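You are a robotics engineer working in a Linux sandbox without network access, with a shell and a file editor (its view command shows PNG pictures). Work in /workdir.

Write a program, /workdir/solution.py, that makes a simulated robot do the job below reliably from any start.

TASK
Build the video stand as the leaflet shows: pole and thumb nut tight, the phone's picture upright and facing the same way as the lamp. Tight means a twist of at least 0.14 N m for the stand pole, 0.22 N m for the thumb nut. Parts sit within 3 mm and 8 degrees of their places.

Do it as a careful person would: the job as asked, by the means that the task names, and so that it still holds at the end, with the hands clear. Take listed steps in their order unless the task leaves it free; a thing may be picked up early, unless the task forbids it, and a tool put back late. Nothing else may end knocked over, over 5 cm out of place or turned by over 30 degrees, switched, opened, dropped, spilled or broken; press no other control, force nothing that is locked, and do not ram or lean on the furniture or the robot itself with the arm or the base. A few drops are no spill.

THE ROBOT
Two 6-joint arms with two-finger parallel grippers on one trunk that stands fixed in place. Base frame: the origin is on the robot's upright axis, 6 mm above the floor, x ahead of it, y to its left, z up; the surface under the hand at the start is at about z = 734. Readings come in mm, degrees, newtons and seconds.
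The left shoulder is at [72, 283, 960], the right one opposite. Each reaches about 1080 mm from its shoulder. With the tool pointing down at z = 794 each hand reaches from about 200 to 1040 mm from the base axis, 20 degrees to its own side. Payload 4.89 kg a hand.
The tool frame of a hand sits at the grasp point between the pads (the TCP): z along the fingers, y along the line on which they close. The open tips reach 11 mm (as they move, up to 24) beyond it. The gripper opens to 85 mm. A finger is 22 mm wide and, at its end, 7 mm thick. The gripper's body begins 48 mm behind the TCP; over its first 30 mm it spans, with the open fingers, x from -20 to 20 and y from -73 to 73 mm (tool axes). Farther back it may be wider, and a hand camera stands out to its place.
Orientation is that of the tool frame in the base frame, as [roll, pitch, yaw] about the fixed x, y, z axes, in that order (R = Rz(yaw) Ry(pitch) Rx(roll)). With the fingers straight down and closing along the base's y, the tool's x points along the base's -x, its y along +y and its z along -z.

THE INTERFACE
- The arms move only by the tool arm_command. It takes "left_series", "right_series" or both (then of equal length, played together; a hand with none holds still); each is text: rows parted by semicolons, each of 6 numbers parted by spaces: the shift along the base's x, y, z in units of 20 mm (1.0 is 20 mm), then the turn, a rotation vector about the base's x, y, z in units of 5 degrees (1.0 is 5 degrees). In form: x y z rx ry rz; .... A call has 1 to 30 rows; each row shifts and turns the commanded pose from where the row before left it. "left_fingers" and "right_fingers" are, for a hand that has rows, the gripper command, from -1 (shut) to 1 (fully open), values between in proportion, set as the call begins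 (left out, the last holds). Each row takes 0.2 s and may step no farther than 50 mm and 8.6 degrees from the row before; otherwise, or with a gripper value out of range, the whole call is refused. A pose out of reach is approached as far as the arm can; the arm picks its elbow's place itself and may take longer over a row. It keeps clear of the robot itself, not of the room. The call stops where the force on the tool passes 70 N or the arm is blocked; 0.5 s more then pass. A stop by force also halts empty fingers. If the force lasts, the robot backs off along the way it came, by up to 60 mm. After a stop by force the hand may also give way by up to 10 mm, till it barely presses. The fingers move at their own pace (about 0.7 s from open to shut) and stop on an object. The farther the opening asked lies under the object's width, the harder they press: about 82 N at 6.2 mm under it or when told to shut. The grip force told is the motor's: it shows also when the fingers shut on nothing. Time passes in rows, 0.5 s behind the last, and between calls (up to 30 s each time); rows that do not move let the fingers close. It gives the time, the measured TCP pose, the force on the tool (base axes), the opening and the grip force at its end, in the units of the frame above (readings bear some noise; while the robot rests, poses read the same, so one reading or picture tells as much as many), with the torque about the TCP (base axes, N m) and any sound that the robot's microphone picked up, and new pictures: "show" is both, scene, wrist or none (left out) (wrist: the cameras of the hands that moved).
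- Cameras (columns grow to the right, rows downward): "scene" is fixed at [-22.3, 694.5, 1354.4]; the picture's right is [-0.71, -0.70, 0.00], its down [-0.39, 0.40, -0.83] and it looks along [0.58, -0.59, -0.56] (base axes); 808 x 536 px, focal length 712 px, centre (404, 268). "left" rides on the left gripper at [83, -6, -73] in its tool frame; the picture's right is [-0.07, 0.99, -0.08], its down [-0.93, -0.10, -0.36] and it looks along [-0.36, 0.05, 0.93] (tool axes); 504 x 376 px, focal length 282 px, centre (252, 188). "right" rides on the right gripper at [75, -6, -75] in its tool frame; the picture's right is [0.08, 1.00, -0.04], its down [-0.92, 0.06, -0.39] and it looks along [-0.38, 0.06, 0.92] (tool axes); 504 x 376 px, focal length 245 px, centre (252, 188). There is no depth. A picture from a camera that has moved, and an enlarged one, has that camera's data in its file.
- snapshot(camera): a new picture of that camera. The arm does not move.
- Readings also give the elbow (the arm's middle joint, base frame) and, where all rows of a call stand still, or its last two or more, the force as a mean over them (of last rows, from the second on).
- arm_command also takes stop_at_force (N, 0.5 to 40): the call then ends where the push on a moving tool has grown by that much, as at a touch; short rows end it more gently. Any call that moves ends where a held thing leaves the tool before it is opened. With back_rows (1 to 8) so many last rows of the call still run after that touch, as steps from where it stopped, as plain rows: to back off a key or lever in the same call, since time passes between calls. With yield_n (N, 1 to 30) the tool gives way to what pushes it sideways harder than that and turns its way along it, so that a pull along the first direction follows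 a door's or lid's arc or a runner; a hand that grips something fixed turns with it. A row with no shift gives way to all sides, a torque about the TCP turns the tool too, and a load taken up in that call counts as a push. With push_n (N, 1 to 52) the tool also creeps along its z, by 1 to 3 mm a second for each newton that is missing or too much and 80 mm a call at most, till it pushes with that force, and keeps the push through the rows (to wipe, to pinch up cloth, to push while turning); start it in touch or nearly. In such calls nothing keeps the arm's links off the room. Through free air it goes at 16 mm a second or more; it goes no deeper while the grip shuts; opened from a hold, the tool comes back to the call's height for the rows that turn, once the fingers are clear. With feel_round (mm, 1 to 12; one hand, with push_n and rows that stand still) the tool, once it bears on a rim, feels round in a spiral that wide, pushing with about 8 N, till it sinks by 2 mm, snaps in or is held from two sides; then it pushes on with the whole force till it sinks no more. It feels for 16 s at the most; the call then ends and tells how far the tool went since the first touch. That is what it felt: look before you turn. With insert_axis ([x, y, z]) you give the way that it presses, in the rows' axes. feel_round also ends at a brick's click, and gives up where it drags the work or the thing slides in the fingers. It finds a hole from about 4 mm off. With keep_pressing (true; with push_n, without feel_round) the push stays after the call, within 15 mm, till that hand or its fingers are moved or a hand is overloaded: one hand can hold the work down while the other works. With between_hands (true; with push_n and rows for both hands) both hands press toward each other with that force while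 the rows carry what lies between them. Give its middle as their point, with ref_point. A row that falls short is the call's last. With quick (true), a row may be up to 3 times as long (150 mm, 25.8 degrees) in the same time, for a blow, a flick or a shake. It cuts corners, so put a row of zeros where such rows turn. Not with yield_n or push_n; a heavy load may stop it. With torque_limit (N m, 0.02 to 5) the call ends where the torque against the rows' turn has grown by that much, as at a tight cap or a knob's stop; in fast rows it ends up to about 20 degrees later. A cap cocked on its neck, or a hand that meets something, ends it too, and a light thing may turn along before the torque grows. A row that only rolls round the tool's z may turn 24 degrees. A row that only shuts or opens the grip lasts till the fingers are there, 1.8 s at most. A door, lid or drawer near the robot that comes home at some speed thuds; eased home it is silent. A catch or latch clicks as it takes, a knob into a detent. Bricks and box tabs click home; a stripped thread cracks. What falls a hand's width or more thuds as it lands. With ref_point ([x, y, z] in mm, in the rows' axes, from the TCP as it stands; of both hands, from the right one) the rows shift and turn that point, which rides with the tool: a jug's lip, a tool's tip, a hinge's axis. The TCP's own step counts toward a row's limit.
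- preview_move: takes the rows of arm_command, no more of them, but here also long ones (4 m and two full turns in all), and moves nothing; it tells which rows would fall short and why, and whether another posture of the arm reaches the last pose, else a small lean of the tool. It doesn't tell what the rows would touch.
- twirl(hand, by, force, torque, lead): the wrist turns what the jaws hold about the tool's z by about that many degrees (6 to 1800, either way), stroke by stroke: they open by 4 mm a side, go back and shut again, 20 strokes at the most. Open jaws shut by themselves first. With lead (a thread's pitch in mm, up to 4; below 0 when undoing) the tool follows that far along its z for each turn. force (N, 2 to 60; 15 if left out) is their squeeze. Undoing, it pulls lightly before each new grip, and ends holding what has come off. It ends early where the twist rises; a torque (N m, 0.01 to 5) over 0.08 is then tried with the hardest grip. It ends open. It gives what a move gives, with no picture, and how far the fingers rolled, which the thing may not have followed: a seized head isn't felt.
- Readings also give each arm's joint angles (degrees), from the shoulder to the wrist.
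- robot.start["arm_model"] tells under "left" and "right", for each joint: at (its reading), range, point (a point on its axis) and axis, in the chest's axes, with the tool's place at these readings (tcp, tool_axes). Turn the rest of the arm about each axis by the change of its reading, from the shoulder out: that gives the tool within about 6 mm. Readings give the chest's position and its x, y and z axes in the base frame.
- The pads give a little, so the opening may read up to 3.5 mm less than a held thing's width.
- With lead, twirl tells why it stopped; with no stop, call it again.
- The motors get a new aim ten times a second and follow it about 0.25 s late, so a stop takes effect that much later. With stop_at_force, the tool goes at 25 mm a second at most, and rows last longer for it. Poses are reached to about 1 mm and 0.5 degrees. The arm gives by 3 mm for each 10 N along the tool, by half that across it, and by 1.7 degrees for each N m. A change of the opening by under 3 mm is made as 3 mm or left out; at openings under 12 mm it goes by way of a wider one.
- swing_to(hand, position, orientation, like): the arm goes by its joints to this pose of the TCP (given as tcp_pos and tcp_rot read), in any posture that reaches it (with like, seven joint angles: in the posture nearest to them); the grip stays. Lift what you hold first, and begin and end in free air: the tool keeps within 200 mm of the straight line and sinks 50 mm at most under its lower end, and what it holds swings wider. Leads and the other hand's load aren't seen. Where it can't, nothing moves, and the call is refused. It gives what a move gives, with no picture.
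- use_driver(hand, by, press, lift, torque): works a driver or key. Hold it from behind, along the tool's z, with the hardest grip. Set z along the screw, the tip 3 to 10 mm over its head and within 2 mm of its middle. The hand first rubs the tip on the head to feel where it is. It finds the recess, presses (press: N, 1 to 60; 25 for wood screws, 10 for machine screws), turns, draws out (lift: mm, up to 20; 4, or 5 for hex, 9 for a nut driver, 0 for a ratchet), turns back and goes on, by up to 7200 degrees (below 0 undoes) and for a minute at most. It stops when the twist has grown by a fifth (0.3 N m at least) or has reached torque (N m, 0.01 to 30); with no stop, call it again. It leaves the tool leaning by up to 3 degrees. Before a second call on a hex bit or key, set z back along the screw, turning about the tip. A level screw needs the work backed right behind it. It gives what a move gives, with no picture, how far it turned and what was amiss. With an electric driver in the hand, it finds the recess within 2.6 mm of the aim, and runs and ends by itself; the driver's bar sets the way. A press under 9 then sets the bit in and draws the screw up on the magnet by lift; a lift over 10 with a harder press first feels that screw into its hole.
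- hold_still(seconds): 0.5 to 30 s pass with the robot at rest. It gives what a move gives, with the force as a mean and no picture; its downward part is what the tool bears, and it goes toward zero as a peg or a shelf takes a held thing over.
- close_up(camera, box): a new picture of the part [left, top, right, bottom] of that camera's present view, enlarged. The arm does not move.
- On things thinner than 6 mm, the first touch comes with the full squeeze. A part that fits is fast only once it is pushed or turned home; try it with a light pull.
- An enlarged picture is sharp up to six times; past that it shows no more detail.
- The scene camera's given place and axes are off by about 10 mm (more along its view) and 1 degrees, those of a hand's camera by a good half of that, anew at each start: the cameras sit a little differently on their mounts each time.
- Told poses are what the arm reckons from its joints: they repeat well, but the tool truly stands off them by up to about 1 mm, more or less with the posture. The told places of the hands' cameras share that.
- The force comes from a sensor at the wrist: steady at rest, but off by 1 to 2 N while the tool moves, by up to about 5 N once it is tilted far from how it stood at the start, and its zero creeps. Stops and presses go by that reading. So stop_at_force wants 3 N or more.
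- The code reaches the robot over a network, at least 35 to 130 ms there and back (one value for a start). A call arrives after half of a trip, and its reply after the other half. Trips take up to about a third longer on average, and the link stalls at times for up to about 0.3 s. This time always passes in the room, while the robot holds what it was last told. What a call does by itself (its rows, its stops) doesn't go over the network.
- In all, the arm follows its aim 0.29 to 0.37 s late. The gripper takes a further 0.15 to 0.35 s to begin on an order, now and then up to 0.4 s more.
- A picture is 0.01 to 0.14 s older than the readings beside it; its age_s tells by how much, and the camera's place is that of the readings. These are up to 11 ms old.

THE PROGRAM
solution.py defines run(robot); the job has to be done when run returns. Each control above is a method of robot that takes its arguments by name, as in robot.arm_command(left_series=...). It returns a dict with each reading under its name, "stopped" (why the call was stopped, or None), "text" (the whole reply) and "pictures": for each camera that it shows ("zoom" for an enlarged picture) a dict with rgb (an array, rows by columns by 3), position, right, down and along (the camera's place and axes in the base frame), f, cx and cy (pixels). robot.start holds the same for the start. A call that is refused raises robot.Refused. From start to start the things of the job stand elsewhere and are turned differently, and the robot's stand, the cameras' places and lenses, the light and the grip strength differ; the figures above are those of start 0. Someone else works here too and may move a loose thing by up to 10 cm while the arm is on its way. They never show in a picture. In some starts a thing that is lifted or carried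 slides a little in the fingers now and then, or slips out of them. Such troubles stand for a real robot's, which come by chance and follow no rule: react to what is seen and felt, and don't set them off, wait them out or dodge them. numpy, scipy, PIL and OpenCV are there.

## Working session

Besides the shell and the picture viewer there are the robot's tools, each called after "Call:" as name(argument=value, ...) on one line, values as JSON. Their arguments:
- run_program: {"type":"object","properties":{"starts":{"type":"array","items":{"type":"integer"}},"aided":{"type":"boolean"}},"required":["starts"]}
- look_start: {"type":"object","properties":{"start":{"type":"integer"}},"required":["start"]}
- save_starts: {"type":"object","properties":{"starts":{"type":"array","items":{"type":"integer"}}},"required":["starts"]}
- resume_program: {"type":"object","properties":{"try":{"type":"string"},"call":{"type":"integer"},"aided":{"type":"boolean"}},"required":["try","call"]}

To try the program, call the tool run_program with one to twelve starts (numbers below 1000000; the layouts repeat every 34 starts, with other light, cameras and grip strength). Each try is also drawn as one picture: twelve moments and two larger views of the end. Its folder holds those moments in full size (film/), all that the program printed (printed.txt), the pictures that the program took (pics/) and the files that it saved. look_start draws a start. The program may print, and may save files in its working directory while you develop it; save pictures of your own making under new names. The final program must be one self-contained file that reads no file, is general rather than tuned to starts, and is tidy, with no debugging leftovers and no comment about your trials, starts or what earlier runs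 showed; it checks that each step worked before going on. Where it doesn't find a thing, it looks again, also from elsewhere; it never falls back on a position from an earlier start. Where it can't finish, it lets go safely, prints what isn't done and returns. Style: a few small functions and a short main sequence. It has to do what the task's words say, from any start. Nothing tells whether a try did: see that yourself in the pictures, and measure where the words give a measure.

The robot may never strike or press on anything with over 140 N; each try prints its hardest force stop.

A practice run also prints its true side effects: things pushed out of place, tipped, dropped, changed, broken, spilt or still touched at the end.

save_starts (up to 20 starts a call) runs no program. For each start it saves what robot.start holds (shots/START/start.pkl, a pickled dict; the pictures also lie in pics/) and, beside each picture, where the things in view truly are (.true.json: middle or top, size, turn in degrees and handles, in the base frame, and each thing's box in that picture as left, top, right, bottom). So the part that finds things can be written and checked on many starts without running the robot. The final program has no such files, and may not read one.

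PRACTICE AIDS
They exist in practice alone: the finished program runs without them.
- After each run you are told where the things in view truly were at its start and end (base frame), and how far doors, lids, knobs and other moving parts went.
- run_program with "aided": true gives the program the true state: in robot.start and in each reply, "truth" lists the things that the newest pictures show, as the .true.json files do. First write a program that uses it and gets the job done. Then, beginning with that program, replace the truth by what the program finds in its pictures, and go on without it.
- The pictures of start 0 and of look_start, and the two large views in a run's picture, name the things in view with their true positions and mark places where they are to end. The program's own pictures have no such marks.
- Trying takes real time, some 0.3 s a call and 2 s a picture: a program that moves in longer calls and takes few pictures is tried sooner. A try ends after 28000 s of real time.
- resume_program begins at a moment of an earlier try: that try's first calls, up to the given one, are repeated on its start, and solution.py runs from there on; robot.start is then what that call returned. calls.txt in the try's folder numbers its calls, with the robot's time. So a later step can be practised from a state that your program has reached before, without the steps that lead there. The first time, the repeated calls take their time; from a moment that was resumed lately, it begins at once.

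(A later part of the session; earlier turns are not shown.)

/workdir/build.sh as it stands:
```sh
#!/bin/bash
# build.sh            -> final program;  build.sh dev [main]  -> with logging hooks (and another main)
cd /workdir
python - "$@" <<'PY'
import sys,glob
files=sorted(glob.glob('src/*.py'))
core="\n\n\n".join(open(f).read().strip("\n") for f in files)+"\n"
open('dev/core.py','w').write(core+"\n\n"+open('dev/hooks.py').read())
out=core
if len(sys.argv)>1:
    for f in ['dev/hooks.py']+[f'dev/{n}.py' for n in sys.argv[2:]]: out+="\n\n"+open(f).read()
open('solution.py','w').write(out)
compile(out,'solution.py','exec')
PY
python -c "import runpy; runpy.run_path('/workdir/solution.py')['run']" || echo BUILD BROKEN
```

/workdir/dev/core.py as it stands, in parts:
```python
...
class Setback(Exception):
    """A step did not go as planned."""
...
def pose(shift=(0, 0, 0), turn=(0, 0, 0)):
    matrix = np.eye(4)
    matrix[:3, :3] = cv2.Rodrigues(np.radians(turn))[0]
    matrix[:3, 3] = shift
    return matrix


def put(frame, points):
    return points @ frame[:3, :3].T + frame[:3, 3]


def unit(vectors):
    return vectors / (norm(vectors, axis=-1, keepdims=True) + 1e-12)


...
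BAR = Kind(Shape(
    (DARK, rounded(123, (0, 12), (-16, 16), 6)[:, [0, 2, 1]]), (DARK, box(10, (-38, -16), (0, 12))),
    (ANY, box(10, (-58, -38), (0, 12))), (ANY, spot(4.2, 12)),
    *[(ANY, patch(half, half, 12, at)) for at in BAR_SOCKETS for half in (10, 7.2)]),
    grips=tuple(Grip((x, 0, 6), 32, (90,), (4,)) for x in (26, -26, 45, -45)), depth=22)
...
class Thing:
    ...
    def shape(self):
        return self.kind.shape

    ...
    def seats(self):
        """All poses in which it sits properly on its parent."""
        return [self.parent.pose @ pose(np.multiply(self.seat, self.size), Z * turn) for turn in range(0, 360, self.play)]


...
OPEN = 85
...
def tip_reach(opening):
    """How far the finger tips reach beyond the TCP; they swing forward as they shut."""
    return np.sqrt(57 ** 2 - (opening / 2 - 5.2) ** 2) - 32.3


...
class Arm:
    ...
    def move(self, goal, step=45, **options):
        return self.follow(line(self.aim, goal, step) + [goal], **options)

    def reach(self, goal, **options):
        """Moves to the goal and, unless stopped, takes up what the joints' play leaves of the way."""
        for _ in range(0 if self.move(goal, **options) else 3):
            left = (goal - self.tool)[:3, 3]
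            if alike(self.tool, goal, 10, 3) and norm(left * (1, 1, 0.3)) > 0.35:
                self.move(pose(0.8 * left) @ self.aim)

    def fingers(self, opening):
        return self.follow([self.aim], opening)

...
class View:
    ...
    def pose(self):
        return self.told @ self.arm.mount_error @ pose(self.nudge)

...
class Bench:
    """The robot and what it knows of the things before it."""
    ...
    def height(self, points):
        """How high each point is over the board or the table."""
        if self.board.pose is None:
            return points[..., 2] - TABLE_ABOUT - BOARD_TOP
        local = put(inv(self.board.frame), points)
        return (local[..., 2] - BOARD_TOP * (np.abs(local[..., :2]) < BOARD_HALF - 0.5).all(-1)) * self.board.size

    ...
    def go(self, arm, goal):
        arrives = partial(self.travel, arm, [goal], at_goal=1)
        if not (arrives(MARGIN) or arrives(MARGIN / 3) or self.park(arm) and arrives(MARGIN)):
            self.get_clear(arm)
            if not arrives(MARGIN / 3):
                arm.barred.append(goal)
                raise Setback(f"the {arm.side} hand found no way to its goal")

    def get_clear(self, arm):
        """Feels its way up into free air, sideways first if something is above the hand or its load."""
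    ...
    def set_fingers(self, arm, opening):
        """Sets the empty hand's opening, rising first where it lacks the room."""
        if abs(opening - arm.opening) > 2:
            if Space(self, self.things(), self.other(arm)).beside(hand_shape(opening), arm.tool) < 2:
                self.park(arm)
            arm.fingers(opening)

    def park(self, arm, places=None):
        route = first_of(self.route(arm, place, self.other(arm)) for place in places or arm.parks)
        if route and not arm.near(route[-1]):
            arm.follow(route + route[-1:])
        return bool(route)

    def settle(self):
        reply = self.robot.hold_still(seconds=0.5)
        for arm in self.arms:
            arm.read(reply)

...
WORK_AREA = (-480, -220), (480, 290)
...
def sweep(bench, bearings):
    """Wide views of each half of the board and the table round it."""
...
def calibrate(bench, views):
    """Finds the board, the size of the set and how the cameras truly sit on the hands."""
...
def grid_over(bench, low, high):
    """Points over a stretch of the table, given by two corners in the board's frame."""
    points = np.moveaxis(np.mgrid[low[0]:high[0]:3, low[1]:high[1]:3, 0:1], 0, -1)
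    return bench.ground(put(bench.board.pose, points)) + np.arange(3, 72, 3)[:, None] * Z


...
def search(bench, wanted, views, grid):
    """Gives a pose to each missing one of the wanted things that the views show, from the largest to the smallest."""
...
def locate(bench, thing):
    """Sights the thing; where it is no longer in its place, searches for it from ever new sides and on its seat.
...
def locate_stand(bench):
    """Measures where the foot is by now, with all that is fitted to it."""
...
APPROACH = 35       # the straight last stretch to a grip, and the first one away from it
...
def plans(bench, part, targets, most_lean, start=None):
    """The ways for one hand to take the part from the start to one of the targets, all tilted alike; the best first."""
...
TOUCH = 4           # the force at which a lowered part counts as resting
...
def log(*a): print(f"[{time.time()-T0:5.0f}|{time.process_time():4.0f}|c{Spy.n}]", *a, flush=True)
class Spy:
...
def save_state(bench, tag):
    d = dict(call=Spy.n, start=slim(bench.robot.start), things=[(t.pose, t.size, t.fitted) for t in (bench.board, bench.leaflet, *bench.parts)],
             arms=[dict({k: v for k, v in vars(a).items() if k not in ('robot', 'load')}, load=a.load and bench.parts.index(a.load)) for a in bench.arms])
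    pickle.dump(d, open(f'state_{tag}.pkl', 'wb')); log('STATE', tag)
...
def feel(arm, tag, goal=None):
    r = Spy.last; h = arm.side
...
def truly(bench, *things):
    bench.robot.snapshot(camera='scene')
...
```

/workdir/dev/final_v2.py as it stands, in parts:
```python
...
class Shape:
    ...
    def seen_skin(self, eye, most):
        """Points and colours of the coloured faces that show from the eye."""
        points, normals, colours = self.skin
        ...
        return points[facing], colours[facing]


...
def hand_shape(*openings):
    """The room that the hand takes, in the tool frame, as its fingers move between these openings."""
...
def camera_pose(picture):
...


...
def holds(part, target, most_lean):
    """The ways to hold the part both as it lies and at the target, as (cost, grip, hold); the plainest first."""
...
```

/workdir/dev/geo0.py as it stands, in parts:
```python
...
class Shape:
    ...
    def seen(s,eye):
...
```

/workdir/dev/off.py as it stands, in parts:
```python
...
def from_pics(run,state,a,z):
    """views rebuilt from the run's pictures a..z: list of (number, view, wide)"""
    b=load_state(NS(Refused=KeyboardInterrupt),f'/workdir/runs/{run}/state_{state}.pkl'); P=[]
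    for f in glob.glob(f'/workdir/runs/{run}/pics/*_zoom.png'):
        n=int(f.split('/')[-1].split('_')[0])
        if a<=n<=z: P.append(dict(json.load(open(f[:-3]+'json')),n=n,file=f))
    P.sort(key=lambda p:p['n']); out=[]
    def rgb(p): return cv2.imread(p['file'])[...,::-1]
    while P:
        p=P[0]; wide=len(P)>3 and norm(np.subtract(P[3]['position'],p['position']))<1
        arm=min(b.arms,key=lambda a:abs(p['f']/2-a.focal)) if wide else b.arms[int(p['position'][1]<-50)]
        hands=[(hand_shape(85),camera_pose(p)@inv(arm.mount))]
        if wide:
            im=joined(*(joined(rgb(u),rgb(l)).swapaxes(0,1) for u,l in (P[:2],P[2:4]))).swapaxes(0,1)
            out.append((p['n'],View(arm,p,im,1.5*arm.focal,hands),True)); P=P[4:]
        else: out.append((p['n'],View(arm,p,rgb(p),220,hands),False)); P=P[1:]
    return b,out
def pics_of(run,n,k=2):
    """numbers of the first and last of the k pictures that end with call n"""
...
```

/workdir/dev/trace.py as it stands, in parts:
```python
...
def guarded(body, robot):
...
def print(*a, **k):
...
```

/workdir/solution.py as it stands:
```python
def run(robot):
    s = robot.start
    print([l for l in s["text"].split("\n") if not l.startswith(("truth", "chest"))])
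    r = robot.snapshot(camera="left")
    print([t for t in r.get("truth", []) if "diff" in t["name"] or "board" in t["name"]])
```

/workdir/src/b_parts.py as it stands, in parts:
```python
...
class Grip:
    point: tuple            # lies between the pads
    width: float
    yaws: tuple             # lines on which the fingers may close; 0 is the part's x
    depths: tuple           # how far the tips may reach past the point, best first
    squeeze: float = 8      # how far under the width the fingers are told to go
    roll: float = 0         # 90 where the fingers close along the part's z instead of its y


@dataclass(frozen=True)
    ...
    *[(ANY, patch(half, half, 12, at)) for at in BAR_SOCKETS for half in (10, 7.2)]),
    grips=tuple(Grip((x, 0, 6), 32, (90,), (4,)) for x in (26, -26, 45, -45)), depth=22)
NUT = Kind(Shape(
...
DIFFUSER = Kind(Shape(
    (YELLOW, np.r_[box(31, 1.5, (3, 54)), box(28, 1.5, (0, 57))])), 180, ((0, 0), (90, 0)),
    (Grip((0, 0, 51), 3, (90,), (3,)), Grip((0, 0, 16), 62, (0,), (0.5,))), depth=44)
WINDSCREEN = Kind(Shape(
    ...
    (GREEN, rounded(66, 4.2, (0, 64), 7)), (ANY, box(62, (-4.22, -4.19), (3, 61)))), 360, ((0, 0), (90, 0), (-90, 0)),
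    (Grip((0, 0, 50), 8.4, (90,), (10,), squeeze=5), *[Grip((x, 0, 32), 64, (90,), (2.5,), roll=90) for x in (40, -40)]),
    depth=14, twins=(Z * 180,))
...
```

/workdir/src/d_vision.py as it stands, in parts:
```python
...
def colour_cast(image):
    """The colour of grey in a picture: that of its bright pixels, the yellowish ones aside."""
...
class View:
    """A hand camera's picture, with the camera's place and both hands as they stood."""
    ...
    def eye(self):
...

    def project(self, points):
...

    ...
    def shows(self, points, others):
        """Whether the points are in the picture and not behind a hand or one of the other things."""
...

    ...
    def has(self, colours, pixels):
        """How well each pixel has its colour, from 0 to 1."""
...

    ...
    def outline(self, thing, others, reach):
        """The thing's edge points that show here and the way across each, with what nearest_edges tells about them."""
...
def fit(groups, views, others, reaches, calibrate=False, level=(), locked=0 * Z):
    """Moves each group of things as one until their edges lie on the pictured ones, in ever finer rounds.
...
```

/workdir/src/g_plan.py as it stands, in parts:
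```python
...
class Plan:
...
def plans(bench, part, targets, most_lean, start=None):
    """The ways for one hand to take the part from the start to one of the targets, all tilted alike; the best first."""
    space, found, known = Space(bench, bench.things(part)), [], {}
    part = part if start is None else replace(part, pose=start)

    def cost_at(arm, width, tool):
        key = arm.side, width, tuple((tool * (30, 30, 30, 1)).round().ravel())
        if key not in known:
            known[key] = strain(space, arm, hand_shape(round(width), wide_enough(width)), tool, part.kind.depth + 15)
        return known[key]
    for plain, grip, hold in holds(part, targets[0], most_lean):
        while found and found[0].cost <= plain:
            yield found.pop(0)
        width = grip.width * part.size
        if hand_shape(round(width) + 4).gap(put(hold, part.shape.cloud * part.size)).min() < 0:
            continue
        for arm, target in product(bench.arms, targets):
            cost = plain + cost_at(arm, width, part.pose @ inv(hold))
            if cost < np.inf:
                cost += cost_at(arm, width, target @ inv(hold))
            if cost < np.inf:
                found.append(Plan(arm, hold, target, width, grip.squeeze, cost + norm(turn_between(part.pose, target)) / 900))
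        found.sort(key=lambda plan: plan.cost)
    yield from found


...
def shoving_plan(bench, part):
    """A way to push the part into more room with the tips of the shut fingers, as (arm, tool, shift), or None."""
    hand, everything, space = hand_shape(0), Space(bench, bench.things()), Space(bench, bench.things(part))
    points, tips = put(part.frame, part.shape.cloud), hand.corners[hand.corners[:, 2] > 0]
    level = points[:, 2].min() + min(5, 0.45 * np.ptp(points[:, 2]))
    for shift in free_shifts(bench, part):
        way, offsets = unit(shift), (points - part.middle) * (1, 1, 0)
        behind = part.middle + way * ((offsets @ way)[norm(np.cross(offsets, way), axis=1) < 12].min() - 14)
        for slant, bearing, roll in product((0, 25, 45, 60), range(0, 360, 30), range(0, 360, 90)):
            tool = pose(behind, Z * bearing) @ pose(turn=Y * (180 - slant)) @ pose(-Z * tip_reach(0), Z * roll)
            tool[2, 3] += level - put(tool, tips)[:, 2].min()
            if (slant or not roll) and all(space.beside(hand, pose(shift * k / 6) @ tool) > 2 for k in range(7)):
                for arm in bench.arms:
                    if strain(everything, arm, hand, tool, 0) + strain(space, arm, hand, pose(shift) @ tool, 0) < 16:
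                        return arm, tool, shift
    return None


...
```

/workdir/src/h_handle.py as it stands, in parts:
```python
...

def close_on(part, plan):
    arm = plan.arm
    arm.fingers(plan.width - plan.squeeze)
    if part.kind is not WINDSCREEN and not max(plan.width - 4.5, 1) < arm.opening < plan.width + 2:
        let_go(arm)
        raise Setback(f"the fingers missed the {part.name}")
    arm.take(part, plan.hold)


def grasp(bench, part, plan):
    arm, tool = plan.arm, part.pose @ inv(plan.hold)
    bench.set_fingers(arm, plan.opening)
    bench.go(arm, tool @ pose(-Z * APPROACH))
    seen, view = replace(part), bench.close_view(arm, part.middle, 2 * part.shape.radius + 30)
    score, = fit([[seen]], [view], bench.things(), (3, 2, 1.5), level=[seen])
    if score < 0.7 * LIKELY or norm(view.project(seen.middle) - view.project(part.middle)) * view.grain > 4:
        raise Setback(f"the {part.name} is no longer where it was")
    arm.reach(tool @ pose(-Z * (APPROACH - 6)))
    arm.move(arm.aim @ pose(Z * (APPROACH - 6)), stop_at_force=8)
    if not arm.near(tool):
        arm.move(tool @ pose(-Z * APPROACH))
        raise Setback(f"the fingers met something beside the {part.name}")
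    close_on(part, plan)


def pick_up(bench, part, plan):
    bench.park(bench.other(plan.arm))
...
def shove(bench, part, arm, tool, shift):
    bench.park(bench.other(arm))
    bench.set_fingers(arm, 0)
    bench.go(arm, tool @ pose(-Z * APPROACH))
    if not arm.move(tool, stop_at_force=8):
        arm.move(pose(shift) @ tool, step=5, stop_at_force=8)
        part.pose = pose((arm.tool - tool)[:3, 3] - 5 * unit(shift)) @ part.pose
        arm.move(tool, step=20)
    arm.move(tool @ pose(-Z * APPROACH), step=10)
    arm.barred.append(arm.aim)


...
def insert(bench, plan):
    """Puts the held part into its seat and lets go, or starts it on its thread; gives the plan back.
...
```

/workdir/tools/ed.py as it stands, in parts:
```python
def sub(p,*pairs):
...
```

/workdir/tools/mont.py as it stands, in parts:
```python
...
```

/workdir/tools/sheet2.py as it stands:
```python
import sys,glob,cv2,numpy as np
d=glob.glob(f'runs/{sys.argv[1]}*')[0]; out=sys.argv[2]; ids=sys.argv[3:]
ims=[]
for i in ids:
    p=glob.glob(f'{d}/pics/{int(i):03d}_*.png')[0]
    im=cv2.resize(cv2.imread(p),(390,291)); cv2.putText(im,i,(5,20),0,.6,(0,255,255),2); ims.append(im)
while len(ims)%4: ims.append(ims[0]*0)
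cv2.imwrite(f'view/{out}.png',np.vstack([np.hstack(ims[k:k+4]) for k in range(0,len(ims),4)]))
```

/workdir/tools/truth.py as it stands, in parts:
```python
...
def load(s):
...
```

```bash
cd /workdir && cat > dev/rebuild.py <<'E'
from types import SimpleNamespace as NS
def rebuilt(robot, start, fitted, bar_yaw, foot):
    """a bench for a resumed unaided try: the first `fitted` parts are built; the rest is surveyed anew (cached)"""
    st=pickle.load(open(f'/workdir/shots/{start}/start.pkl','rb')); robot.start=st
    b=Bench(robot); BENCH.append(b)
    T={t['name']:t for c in ('scene','left','right') for t in (lambda j: j if isinstance(j,list) else j['things'])(json.load(open(f'/workdir/shots/{start}/pics/000_{c}.true.json')))}
    B,L=T['beige work board'],T['video stand leaflet']; k=max(B['size'])/660
    b.board.size=k; b.board.pose=pose(B['centre'],Z*B['yaw'])@pose(-b.board.shape.middle*k)
    b.leaflet.pose=pose(L['centre'],Z*L['yaw'])@pose(turn=X*60)@pose(-b.leaflet.shape.middle)
    P=b.parts
    for p in P: p.size=k
    P[0].pose=pose(foot)@pose(-P[0].shape.middle*k)
    for p in P[1:fitted]:
        p.pose=p.seats()[0]; p.fitted=True
        if p.kind is BAR: p.pose=p.pose@pose(turn=Z*bar_yaw)
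    for a in b.arms: a.aim=None
    b.settle()
    for a in b.arms:
        if a.tool[2,3]<1000: b.get_clear(a)
        b.park(a); b.set_fingers(a,OPEN)
    views=sweep(b,(0,90,180,-90)); calibrate(b,views); log('k',b.board.size)
    search(b,P,views,grid_over(b,*WORK_AREA))
    for a in b.arms: b.park(a)
    save_state(b,'rebuilt')
    return b
E
cat > dev/main_z.py <<'E'
def body(robot):
    b=rebuilt(robot,640058,10,-93,(447,-88,758)); d=b.parts[10]; locate_stand(b)
    for gap,squeeze in (1.8,8),(1.2,8),(0.8,8),(0.4,8),(1.2,4),(0.8,4),(0.4,4),(0,4):
        locate(b,d); log('bottom over board %.1f'%b.height(put(d.frame,d.shape.corners)).min())
        up=replace(d,pose=pose(Z*2.5)@d.pose); keep=d.pose; d.pose=up.pose
        plan=next(plans(b,d,[d.pose],50)); arm=plan.arm; tool=d.pose@inv(plan.hold); d.pose=keep
        b.set_fingers(arm,plan.opening); b.go(arm,tool@pose(-Z*APPROACH)); arm.reach(tool@pose(-Z*29)); arm.move(arm.aim@pose(Z*29),stop_at_force=8); feel(arm,'at',tool)
        swing=tip_reach(plan.width)-tip_reach(arm.opening)
        r=arm.move(arm.aim@pose(Z*(6+swing)),step=1,stop_at_force=TOUCH); feel(arm,'touch %s tips z %.1f'%(bool(r),arm.tool[2,3]-tip_reach(arm.opening)),tool)
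        g=arm.tool@pose(-Z*(swing+gap)); arm.move(g); feel(arm,'raised %.1f'%swing,g)
        r=arm.fingers(plan.width-squeeze); feel(arm,'RESULT gap %.1f sq %d %s'%(gap,squeeze,r),g)
        low=arm.aim; arm.move(pose(Z*20)@low,step=5); feel(arm,'lifted'); truly(b,d)
        arm.move(low,step=3,stop_at_force=TOUCH); arm.fingers(plan.opening); arm.move(pose(Z*35)@low)
def run(robot): guarded(body, Spy(robot))
E
./build.sh dev trace rebuild main_z
```

```text
(no output)
```

Call:
resume_program(try="058_start640058", call=785, aided=true)

```text
start 640058: the program ran to its end; ended at 1987 s after 235 calls; force stops 0; side effects: none; picture: runs/061_start640058/film.png
truly, at the start (base frame, mm): stand foot middle [447.0, -88.0, 758.0], turned -173.0 degrees; cross bar middle [341.0, -38.0, 750.0], turned 92.0 degrees; riser middle [384.0, 149.0, 764.0], turned 34.0 degrees; riser middle [598.0, 81.0, 752.0], turned -13.0 degrees; phone cradle middle [335.0, 160.0, 760.0], turned 111.0 degrees; demo phone middle [532.0, -263.0, 776.0], turned 92.0 degrees; video lamp middle [532.0, 223.0, 774.0], turned 168.0 degrees; amber diffuser middle [327.0, -207.0, 773.0], turned -88.0 degrees; lamp battery middle [492.0, -282.0, 773.0], turned -69.0 degrees; microphone holder middle [366.0, -177.0, 762.0], turned -9.0 degrees; microphone middle [479.0, -390.0, 765.0], turned -14.0 degrees; windscreen middle [552.0, -84.0, 763.0]; stand pole middle [434.0, 126.0, 757.0], turned 20.0 degrees; thumb nut middle [325.0, 302.0, 743.0], turned 111.0 degrees; video stand leaflet middle [765.0, 1.0, 865.0], turned -83.0 degrees; beige work board middle [430.0, -35.0, 745.0], turned -88.0 degrees
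truly, at the end (base frame, mm): stand foot middle [447.0, -88.0, 758.0], turned -168.0 degrees; cross bar middle [426.0, -86.0, 827.0], turned -93.0 degrees; riser middle [442.0, -192.0, 842.0], turned -3.0 degrees; riser middle [452.0, 17.0, 842.0], turned -3.0 degrees; phone cradle middle [399.0, -85.0, 838.0], turned 88.0 degrees; demo phone middle [532.0, -263.0, 776.0], turned 92.0 degrees; video lamp middle [457.0, 17.0, 880.0], turned -93.0 degrees; amber diffuser middle [312.0, -11.0, 746.0], turned -54.0 degrees; lamp battery middle [492.0, -282.0, 773.0], turned -69.0 degrees; microphone holder middle [442.0, -192.0, 868.0], turned -2.0 degrees; microphone middle [442.0, -192.0, 900.0], turned -18.0 degrees; windscreen middle [552.0, -84.0, 763.0]; stand pole middle [447.0, -88.0, 803.0], turned 42.0 degrees; thumb nut middle [447.0, -88.0, 841.0], turned -57.0 degrees; beige work board middle [430.0, -35.0, 745.0], turned -88.0 degrees; video stand leaflet middle [765.0, 1.0, 865.0], turned -83.0 degrees
.3 -6.1] F [0.4, 0.8, 1.8] M [-0.11, 0.07, -0.01] open 72.4 0.3
[ 1904|  20|c226] raised 3.0 d [-0.1  0.  -0.1] F [0.1, 1.0, 0.8] M [-0.11, 0.05, -0.02] open 72.4 0.0
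[ 1907|  20|c227] RESULT gap 0.0 sq 4 None d [-0.2  0.1  0.1] F [0.0, 1.3, 0.4] M [-0.15, 0.02, -0.02] open 61.5 37.4
[ 1911|  20|c228] lifted d [321.1  -4.8 782.7] F [0.1, 1.2, 0.7] M [-0.15, 0.04, -0.03] open 61.5 37.0
[ 1912|  20|c229]    TRUE ffuser [311.0, -12.0, 766.0] y-54.0 t90 [764.0, 767.0];
------------------------------------------------------------------------------------------------------------------------------------------------------------------------------------------------------------------------------------------------------------------------------------------------------------------------------------------------------------------------------------------------------------------------------------------------------------------------------------------------------------------------------------------------------------------------------------------------------------------------------------------------------------------------------------------------------------------------------------------------------------------------------------------------------------------------------------------------------------------------------------------------------------------------------------------------------------------------------------------------------------------------------------------------------------------------------------------------------------------------------------------------------------------------------------------------------------------------------------------------------------------------------------------------------------------------------------------------------------------------------------------------------------------------------------------------------------------------------------------------------------------------------------------------------------------------------------------------------------------------------------------------------------------------------------------------------------------------------------------------------------------------------------------------------------------------------------------------------------------------
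[ 1920|  20|c235] VERDICT BAD ['amber diffuser', 'lamp battery', 'windscreen', 'demo phone', 'demo phone yaw'] | fuser 200.3/90 ttery 323.4/0 creen 222.9/0 phone 241.9/0 yaw 0 yaw -175 turns [-168.0, 42.0, -57.0] were []
EVENTS
```

```bash
cd /workdir && cp dev/final_v2.py solution.py; grep -E "sight|bottom|touch|raised|RESULT|TRUE" runs/061_start640058/printed.txt | cut -c17-150
```

```text
    sight amber diffuser 2 views [-0.1  0.1 -0.5  0.   0. ]
 bottom over board -0.7
 touch True tips z 744.3 d [-0.3 -0.3 -6.2] F [0.2, 0.5, 1.3] M [-0.02, 0.06, 0.0] open 72.4 0.1
 raised 3.0 d [0.3 0.1 0.2] F [0.5, 0.6, 0.1] M [-0.05, 0.09, -0.02] open 72.4 0.1
 RESULT gap 1.8 sq 8 stopped in row 1 (right hand): the held thing left the tool; the commanded pose is now the measured one d [-0.1  
    TRUE ffuser [313.0, -12.0, 746.0] y-55.0 t90 [744.0, 747.0];
    sight amber diffuser 2 views [-0.7 -0.4 -0.5  0.   0. ]
 bottom over board -0.7
 touch True tips z 744.3 d [-0.2 -0.2 -6.2] F [0.5, 1.4, 2.1] M [-0.17, 0.07, -0.02] open 72.4 0.5
 raised 3.0 d [-0.1  0.3 -0. ] F [-0.2, 1.5, 0.5] M [-0.17, 0.01, -0.01] open 72.4 0.1
 RESULT gap 1.2 sq 8 None d [-0.   0.2  0.4] F [0.0, 1.5, 0.8] M [-0.16, 0.02, -0.01] open 61.5 75.7
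    TRUE ffuser [312.0, -12.0, 765.0] y-55.0 t90 [764.0, 767.0];
]    sight amber diffuser 2 views [-0.1 -0.6 -0.6  0.   0. ]
] bottom over board -0.7
] touch True tips z 744.1 d [-0.1 -0.9 -6.3] F [0.0, 0.9, 1.1] M [-0.07, 0.01, 0.0] open 72.1 0.0
] raised 2.9 d [-0.1  0.1  0.5] F [0.9, 1.0, 0.6] M [-0.09, 0.17, -0.02] open 72.1 0.1
] RESULT gap 0.8 sq 8 None d [-0.1  0.1  0.9] F [-1.1, 0.9, 5.5] M [-0.17, 0.03, -0.05] open 61.5 76.2
]    TRUE ffuser [312.0, -13.0, 765.0] y-55.0 t90 [764.0, 767.0];
]    sight amber diffuser 2 views [-0.7 -0.5 -0.4  0.   0. ]
] bottom over board -0.6
] touch True tips z 746.7 d [ 1.   0.4 -3.3] F [1.8, -0.4, 1.6] M [0.13, 0.3, 0.06] open 72.4 0.0
] raised 3.0 d [-0.9 -0.1 -0.1] F [1.4, -0.6, 0.1] M [0.14, 0.22, 0.05] open 72.4 0.0
] RESULT gap 0.4 sq 8 None d [-1.  -0.2  0.4] F [0.9, -0.3, 1.5] M [0.12, 0.19, 0.05] open 61.5 76.1
]    TRUE ffuser [313.0, -12.0, 766.0] y-55.0 t90 [764.0, 767.0];
]    sight amber diffuser 2 views [-0.5  0.1 -0.8  0.   0. ]
] bottom over board -0.9
] touch True tips z 744.0 d [-0.1 -0.1 -6.3] F [0.7, 1.4, 1.7] M [-0.14, 0.12, -0.01] open 72.4 0.2
] raised 3.0 d [-0.1  0.1  0.1] F [0.3, 1.5, 0.5] M [-0.17, 0.08, -0.01] open 72.4 0.1
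] RESULT gap 1.2 sq 4 None d [-0.2  0.1  0.4] F [0.4, 1.4, 0.6] M [-0.16, 0.09, -0.01] open 61.5 29.5
]    TRUE ffuser [312.0, -12.0, 765.0] y-55.0 t90 [764.0, 767.0];
]    sight amber diffuser 2 views [-0.8  0.4 -0.4  0.   0. ]
] bottom over board -0.5
] touch True tips z 744.3 d [-0.  -0.2 -6.3] F [0.6, 0.9, 1.7] M [-0.07, 0.11, 0.01] open 72.1 0.0
] raised 2.9 d [-0.1 -0.1  0.3] F [-0.2, 0.9, 0.4] M [-0.08, 0.01, -0.02] open 72.1 0.1
] RESULT gap 0.8 sq 4 None d [0.  0.  0.5] F [-0.5, 1.1, 3.7] M [-0.16, 0.07, -0.04] open 61.5 35.4
]    TRUE ffuser [312.0, -12.0, 765.0] y-55.0 t90 [764.0, 767.0];
]    sight amber diffuser 2 views [-0.1  0.3 -0.5  0.   0. ]
] bottom over board -0.6
] touch True tips z 744.3 d [-0.2  0.1 -6.2] F [-0.1, 0.6, 1.7] M [-0.05, 0.02, 0.01] open 72.1 0.1
] raised 2.9 d [ 0. -0. -0.] F [0.2, 1.2, 0.8] M [-0.13, 0.07, -0.02] open 72.1 0.1
] RESULT gap 0.4 sq 4 None d [ 0.  -0.   0.2] F [-0.2, 0.8, 1.2] M [-0.07, 0.03, -0.02] open 61.5 37.1
]    TRUE ffuser [312.0, -11.0, 766.0] y-55.0 t90 [764.0, 767.0];
]    sight amber diffuser 2 views [-0.5 -0.7 -0.5  0.   0. ]
] bottom over board -0.6
] touch True tips z 744.5 d [-0.3 -0.3 -6.1] F [0.4, 0.8, 1.8] M [-0.11, 0.07, -0.01] open 72.4 0.3
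] raised 3.0 d [-0.1  0.  -0.1] F [0.1, 1.0, 0.8] M [-0.11, 0.05, -0.02] open 72.4 0.0
] RESULT gap 0.0 sq 4 None d [-0.2  0.1  0.1] F [0.0, 1.3, 0.4] M [-0.15, 0.02, -0.02] open 61.5 37.4
]    TRUE ffuser [311.0, -12.0, 766.0] y-54.0 t90 [764.0, 767.0];
```

```bash
cd /workdir/dev && python - <<'E'
from off import *
run='058_start640058'
nums=[pics_of(run,c,1)[0] for c in (782,785,797,800,915,918,922,955,958,962,981,988)]
print(nums)
os.system(f'cd /workdir && python tools/sheet2.py {run} s10 '+' '.join(map(str,nums)))
E
```

```text
Traceback (most recent call last):
  File "<stdin>", line 3, in <module>
  File "/workdir/dev/off.py", line 57, in pics_of
    i=calls.index(n)-len(calls); return nums[i-k+1],nums[i]
      ~~~~~~~~~~~^^^
ValueError: 981 is not in list
```

View /workdir/view/s10.png

```text
The path /workdir/view/s10.png does not exist. Please provide a valid path.
```

```bash
cd /workdir/dev && python - <<'E'
from off import *
run='058_start640058'
nums=[pics_of(run,c,1)[0] for c in (782,785,797,800,915,918,922,955,958,962,980,988)]
print(nums)
os.system(f'cd /workdir && python tools/sheet2.py {run} s10 '+' '.join(map(str,nums)))
E
```

```text
[837, 840, 852, 855, 972, 975, 979, 1013, 1016, 1020, 1038, 1047]
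```

View /workdir/view/s10.png

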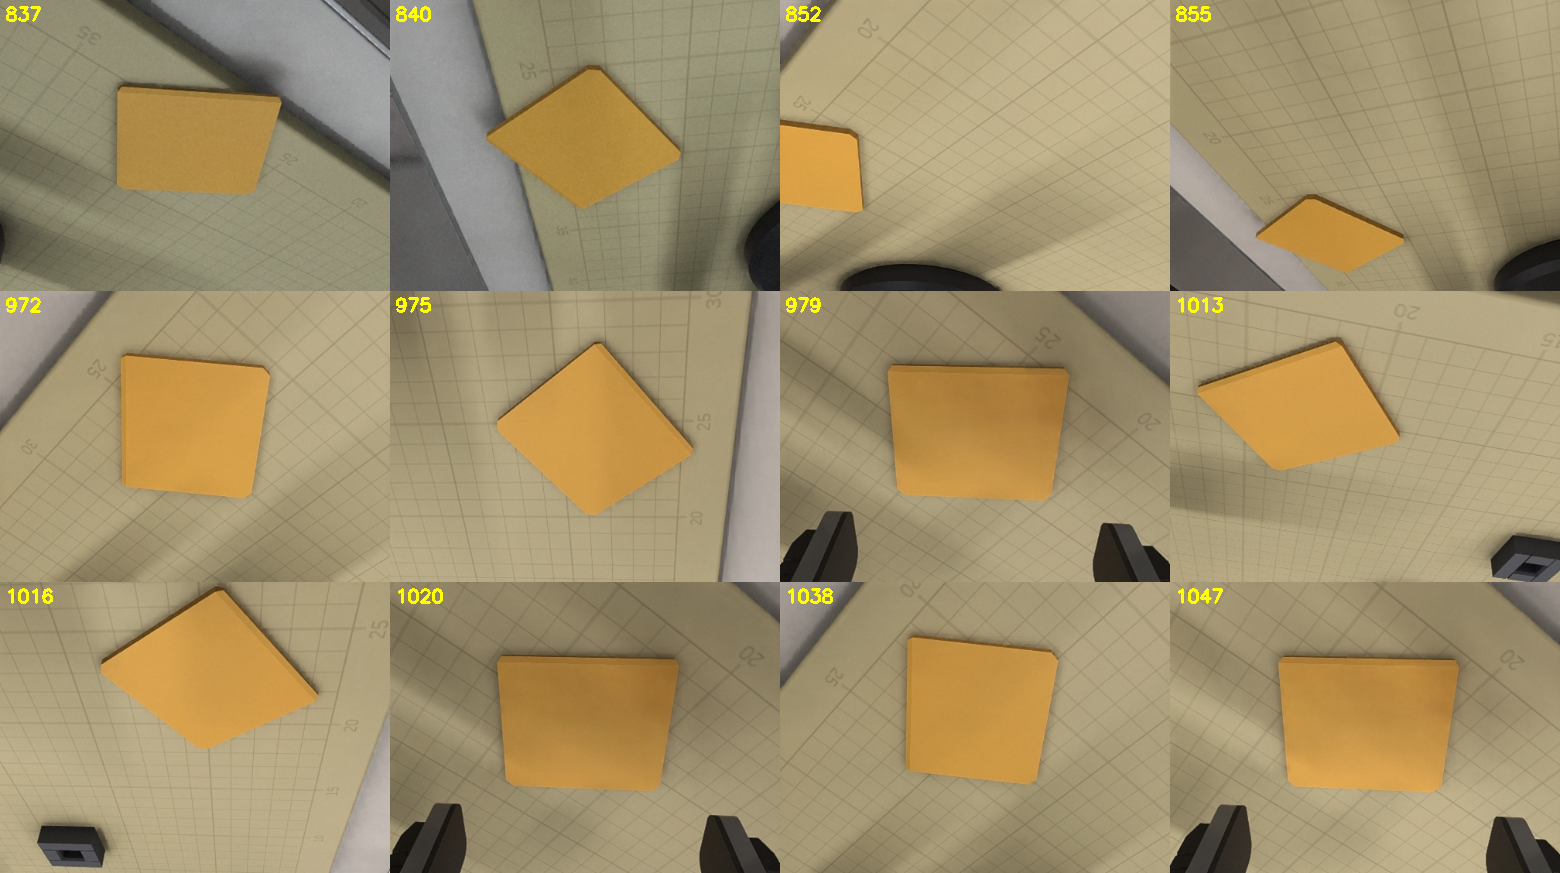

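```bash
cd /workdir && python - <<'E'
import sys; sys.path.insert(0,'tools')
from ed import sub
sub('src/b_parts.py',
('''    roll: float = 0         # 90 where the fingers close along the part's z instead of its y
''','''    roll: float = 0         # 90 where the fingers close along the part's z instead of its y
    flush: bool = False     # whether the tips then feel their way on down, to catch a thin edge
'''),
('Grip((0, 0, 16), 62, (0,), (0.5,))','Grip((0, 0, 16), 62, (0,), (-2,), squeeze=5, flush=True)'),
('Grip((x, 0, 6), 32, (90,), (4,))','Grip((x, 0, 6), 32, (90,), (4, 2.5))'),
('Grip((x, 0, 32), 64, (90,), (2.5,), roll=90)','Grip((x, 0, 32), 64, (90,), (2.5, 1), roll=90)'))
sub('src/g_plan.py',
('''    width: float
    squeeze: float
''','''    grip: Grip
    width: float
'''),
('Plan(arm, hold, target, width, grip.squeeze, cost','Plan(arm, hold, target, grip, width, cost'),
('min(5, 0.45 * np.ptp(points[:, 2]))','np.clip(0.45 * np.ptp(points[:, 2]), 3, 5)'))
sub('src/h_handle.py',
('plan.width - plan.squeeze','plan.width - plan.grip.squeeze'),
('''def close_on(part, plan):
''','''def skim(arm, gap):
    """Feels a little way down for what lies under the finger tips, and stays that far above it."""
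    arm.move(pose(-Z * (gap + 6)) @ arm.aim, step=1, stop_at_force=TOUCH)
    arm.move(pose(Z * gap) @ arm.tool)


def close_on(part, plan):
'''),
('''        raise Setback(f"the fingers met something beside the {part.name}")
''','''        raise Setback(f"the fingers met something beside the {part.name}")
    if plan.grip.flush:
        skim(arm, 0.4 + (tip_reach(arm.opening) - tip_reach(plan.width)) * tool[2, 2])
        plan.hold = inv(arm.tool) @ part.pose
'''),
('''        arm.move(pose(shift) @ tool, step=5, stop_at_force=8)
        part.pose = pose((arm.tool - tool)[:3, 3] - 5 * unit(shift)) @ part.pose
''','''        if part.kind is DIFFUSER:
            skim(arm, 0.8)
        arm.move(pose(shift) @ arm.aim, step=5, stop_at_force=8)
        part.pose = pose((arm.tool - tool)[:3, 3] * (1, 1, 0) - 5 * unit(shift)) @ part.pose
'''))
E
grep -n "squeeze" src/*.py dev/trace.py dev/fake.py dev/mc.py | grep -v b_parts; sed -n '560,800p' runs/058_start168712/calls.txt | awk '{if ($4=="close_up") printf "[%s] ", $1; else if ($4=="arm_command") printf "%.0f ", $2-p; p=$2}'
```

```text
src/h_handle.py:24:    arm.fingers(plan.width - plan.grip.squeeze)
[561] [562] 3 1 1 1 3 1 2 [570] [571] 2 2 [575] 4 [578] 4 [581] 3 [584] 3 1 4 [589] 1 1 1 1 2 2 2 4 4 [601] [602] 2 1 1 1 3 1 2 [610] [611] 1 4 3 [616] 4 [619] 4 [622] 3 [625] 5 2 3 [630] 1 1 1 1 2 2 2 3 3 [642] [643] 2 1 1 4 1 2 [650] [651] 4 2 [655] 4 [658] 2 3 [662] 3 [665] 4 2 3 [670] 2 3 [674] 4 [677] 4 [680] 3 [683] 4 2 4 [688] 2 4 [692] 4 [695] 4 [698] 3 [701] 4 2 4 [706] 2 4 [710] 4 [713] 4 [716] 3 [719] 4 2 3 [724] 2 4 [728] 4 [731] 4 [734] 3 [737] 4 2 4 [742] 2 4 [746] 4 [749] 4 [752] 3 [755] 4 2 4 [760] 1 1 1 1 2 2 3 5 4 [772] [773] 2 1 1 7 2 1 2 [781] [782] 2 5 [786] 4 [789] 3 [792] 3 [795] 5 2 3 [800] 
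```

```bash
cd /workdir/dev && python - <<'E'
from off import *
run='058_start168712'
nums=[pics_of(run,c,1)[0] for c in (662,665,670,688,734,737,742,742,752,755,760,773)]
print(nums)
os.system(f'cd /workdir && python tools/sheet2.py {run} s11 '+' '.join(map(str,nums)))
E
```

```text
[710, 713, 718, 737, 784, 787, 792, 792, 802, 805, 810, 824]
```

View /workdir/view/s11.png

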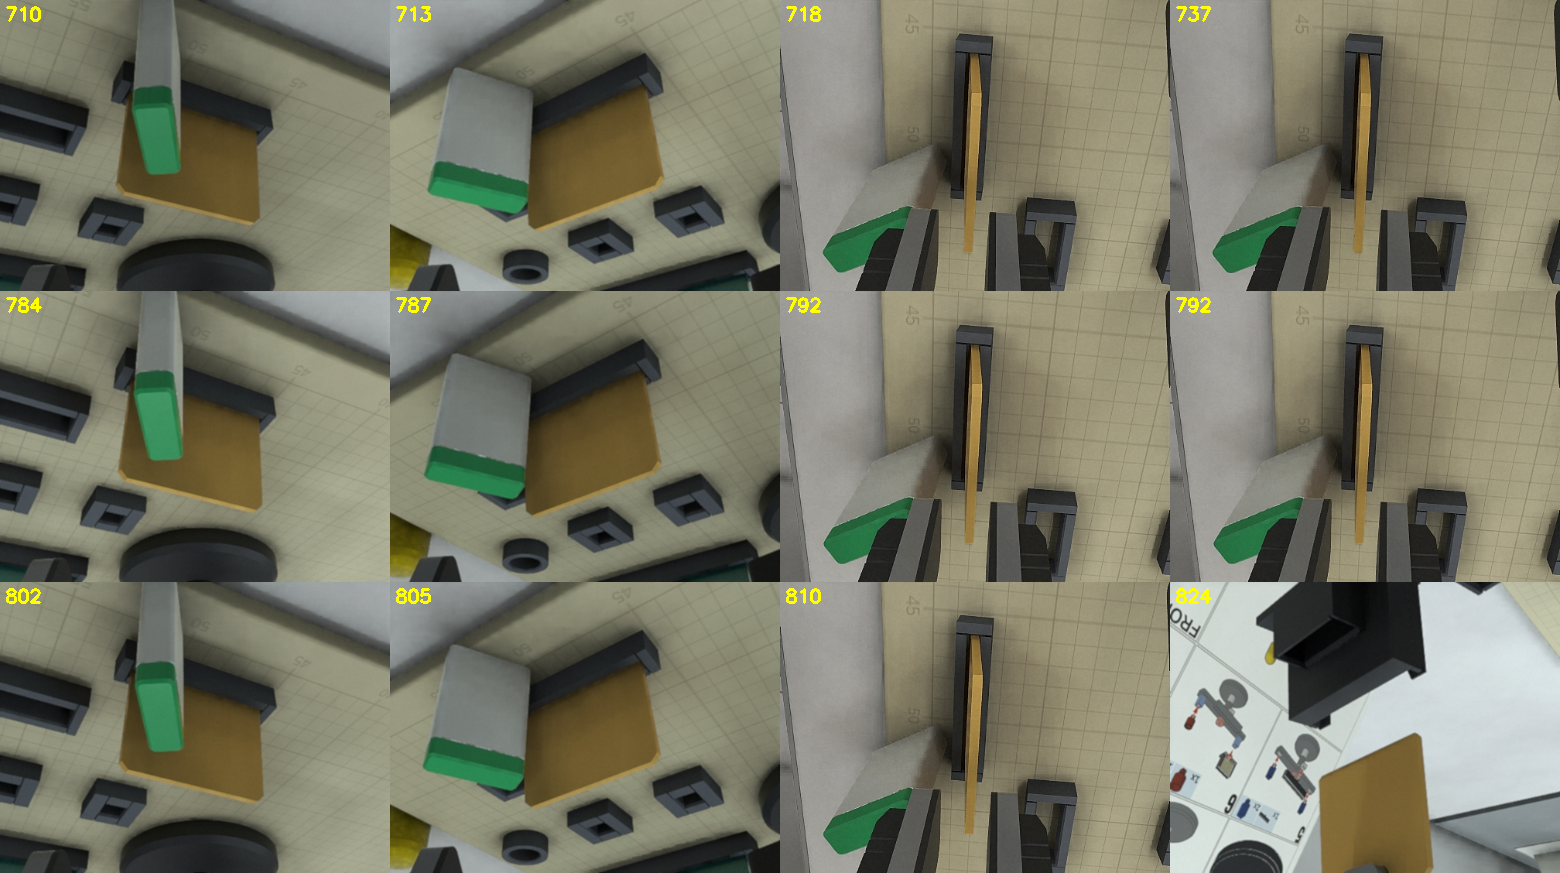

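```bash
cd /workdir && ./build.sh; cp dev/final_v2.py solution.py; sed -n 1,58p src/d_vision.py; cd dev; python - <<'E'
from off import *
run='058_start168712'; st=pickle.load(open('/workdir/shots/168712/start.pkl','rb')); b=Bench(NS(start=st))
def pic(n): return dict(json.load(open(f'/workdir/runs/{run}/pics/{n:03d}_zoom.json')),rgb=cv2.imread(f'/workdir/runs/{run}/pics/{n:03d}_zoom.png')[...,::-1])
nums=sorted(int(f.split('/')[-1].split('_')[0]) for f in glob.glob(f'/workdir/runs/{run}/pics/*_zoom.png'))
for a,ns in zip(b.arms,(nums[:4],nums[4:8])): a.white=colour_cast(np.vstack([pic(n)['rgb'] for n in ns]))
d=b.parts[10]; d.size=.975
for n in 718,792,810:
  for arm in b.arms[1:]:
    p=pic(n); tool=camera_pose(p)@inv(arm.mount); v=View(arm,p,p['rgb'],160,[(hand_shape(13),tool)])
    hold=min((h for c,g,h in holds(replace(d,pose=np.eye(4)),np.eye(4),3) if g.width==3),key=lambda h:0)
    d.pose=tool@pose(Z*35)@hold; seen=replace(d); s=fit([[seen]],[v],[],(3,2,1.5),level=[seen])
    pts,ex=d.shape.seen_skin(put(inv(seen.frame),v.eye),300); pts=put(seen.frame,pts); sh=v.shows(pts,[])
    print(n,arm.side,d.middle,s,'moved',seen.middle-d.middle,'skin',len(pts),sh.sum(),v.has(ex[sh],v.project(pts[sh])).mean(),'edges',v.outline(seen,[],1.5)[3].mean())
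E
```

```text
# ---------------------------------------------------------------- seeing

PICTURE = np.array([504, 376])
DIRECTIONS = 8


def ramp(value, low, high):
    return np.clip((value - low) / (high - low), 0, 1)


def graded(shares):
    return (shares * 200 - 100).astype(np.int8)


def colour_cast(image):
    """The colour of grey in a picture: that of its bright pixels, the yellowish ones aside."""
    pixels = image.reshape(-1, 3)[::7] + 1.0
    pixels = pixels[(pixels.sum(1) > np.median(pixels.sum(1)) * 0.8) & (pixels.max(1) < 250)]
    blueness = pixels[:, 2] / pixels.sum(1)
    grey = pixels[blueness > np.percentile(blueness, 60)]
    return np.median(grey / grey.mean(1, keepdims=True), axis=0)


def joined(first, second):
    """Two tiles one above the other, evened out in brightness along their seam."""
    gain = np.sqrt(np.median((first[-1].sum(1) + 1.0) / (second[0].sum(1) + 1.0)))
    return np.vstack([first / gain, second * gain])


def in_sight(points, eye, bodies):
    """Whether each point is behind none of the bodies, given as (shape, frame)."""
    shown, rays = np.ones(len(points), bool), unit(points - eye)
    for shape, frame in bodies:
        middle = put(frame, shape.middle) - eye
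        passing = shown & (middle @ middle - (rays @ middle) ** 2 < shape.radius ** 2)
        if passing.any():
            shown[passing] = ~shape.hides(put(inv(frame), (points - 1.5 * rays)[passing]), put(inv(frame), eye))
    return shown


class View:
    """A hand camera's picture, with the camera's place and both hands as they stood."""

    def __init__(self, arm, picture, image, distance, hands):
        self.arm, self.hands = arm, hands
        self.told, self.focal = camera_pose(picture), picture["f"]
        self.centre = np.array([picture["cx"], picture["cy"]]) - 0.5
        self.image = np.ascontiguousarray((image / arm.white).clip(0, 255).round(), np.uint8)
        self.grain = distance / self.focal      # mm for each pixel
        self.nudge = np.zeros(3)                # what is left of the camera's error in this one picture
        self.blurred = lru_cache(maxsize=2)(partial(cv2.GaussianBlur, self.image, (0, 0)))

    @property
    def pose(self):
        return self.told @ self.arm.mount_error @ pose(self.nudge)

    @property
    def eye(self):
718 right [450.2 -64.4 784.1] [np.float64(0.0)] moved [-0.6  1.2 -1. ] skin 34 34 0.0 edges 0.014769637536070138
792 right [450.4 -63.8 784.3] [np.float64(0.0)] moved [-0.5  0.9 -0.7] skin 36 36 0.0 edges 0.015043932799510029
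810 right [450.4 -64.  784. ] [np.float64(0.0)] moved [-0.4  0.7 -0.7] skin 36 36 0.0 edges 0.015239128506539289
```

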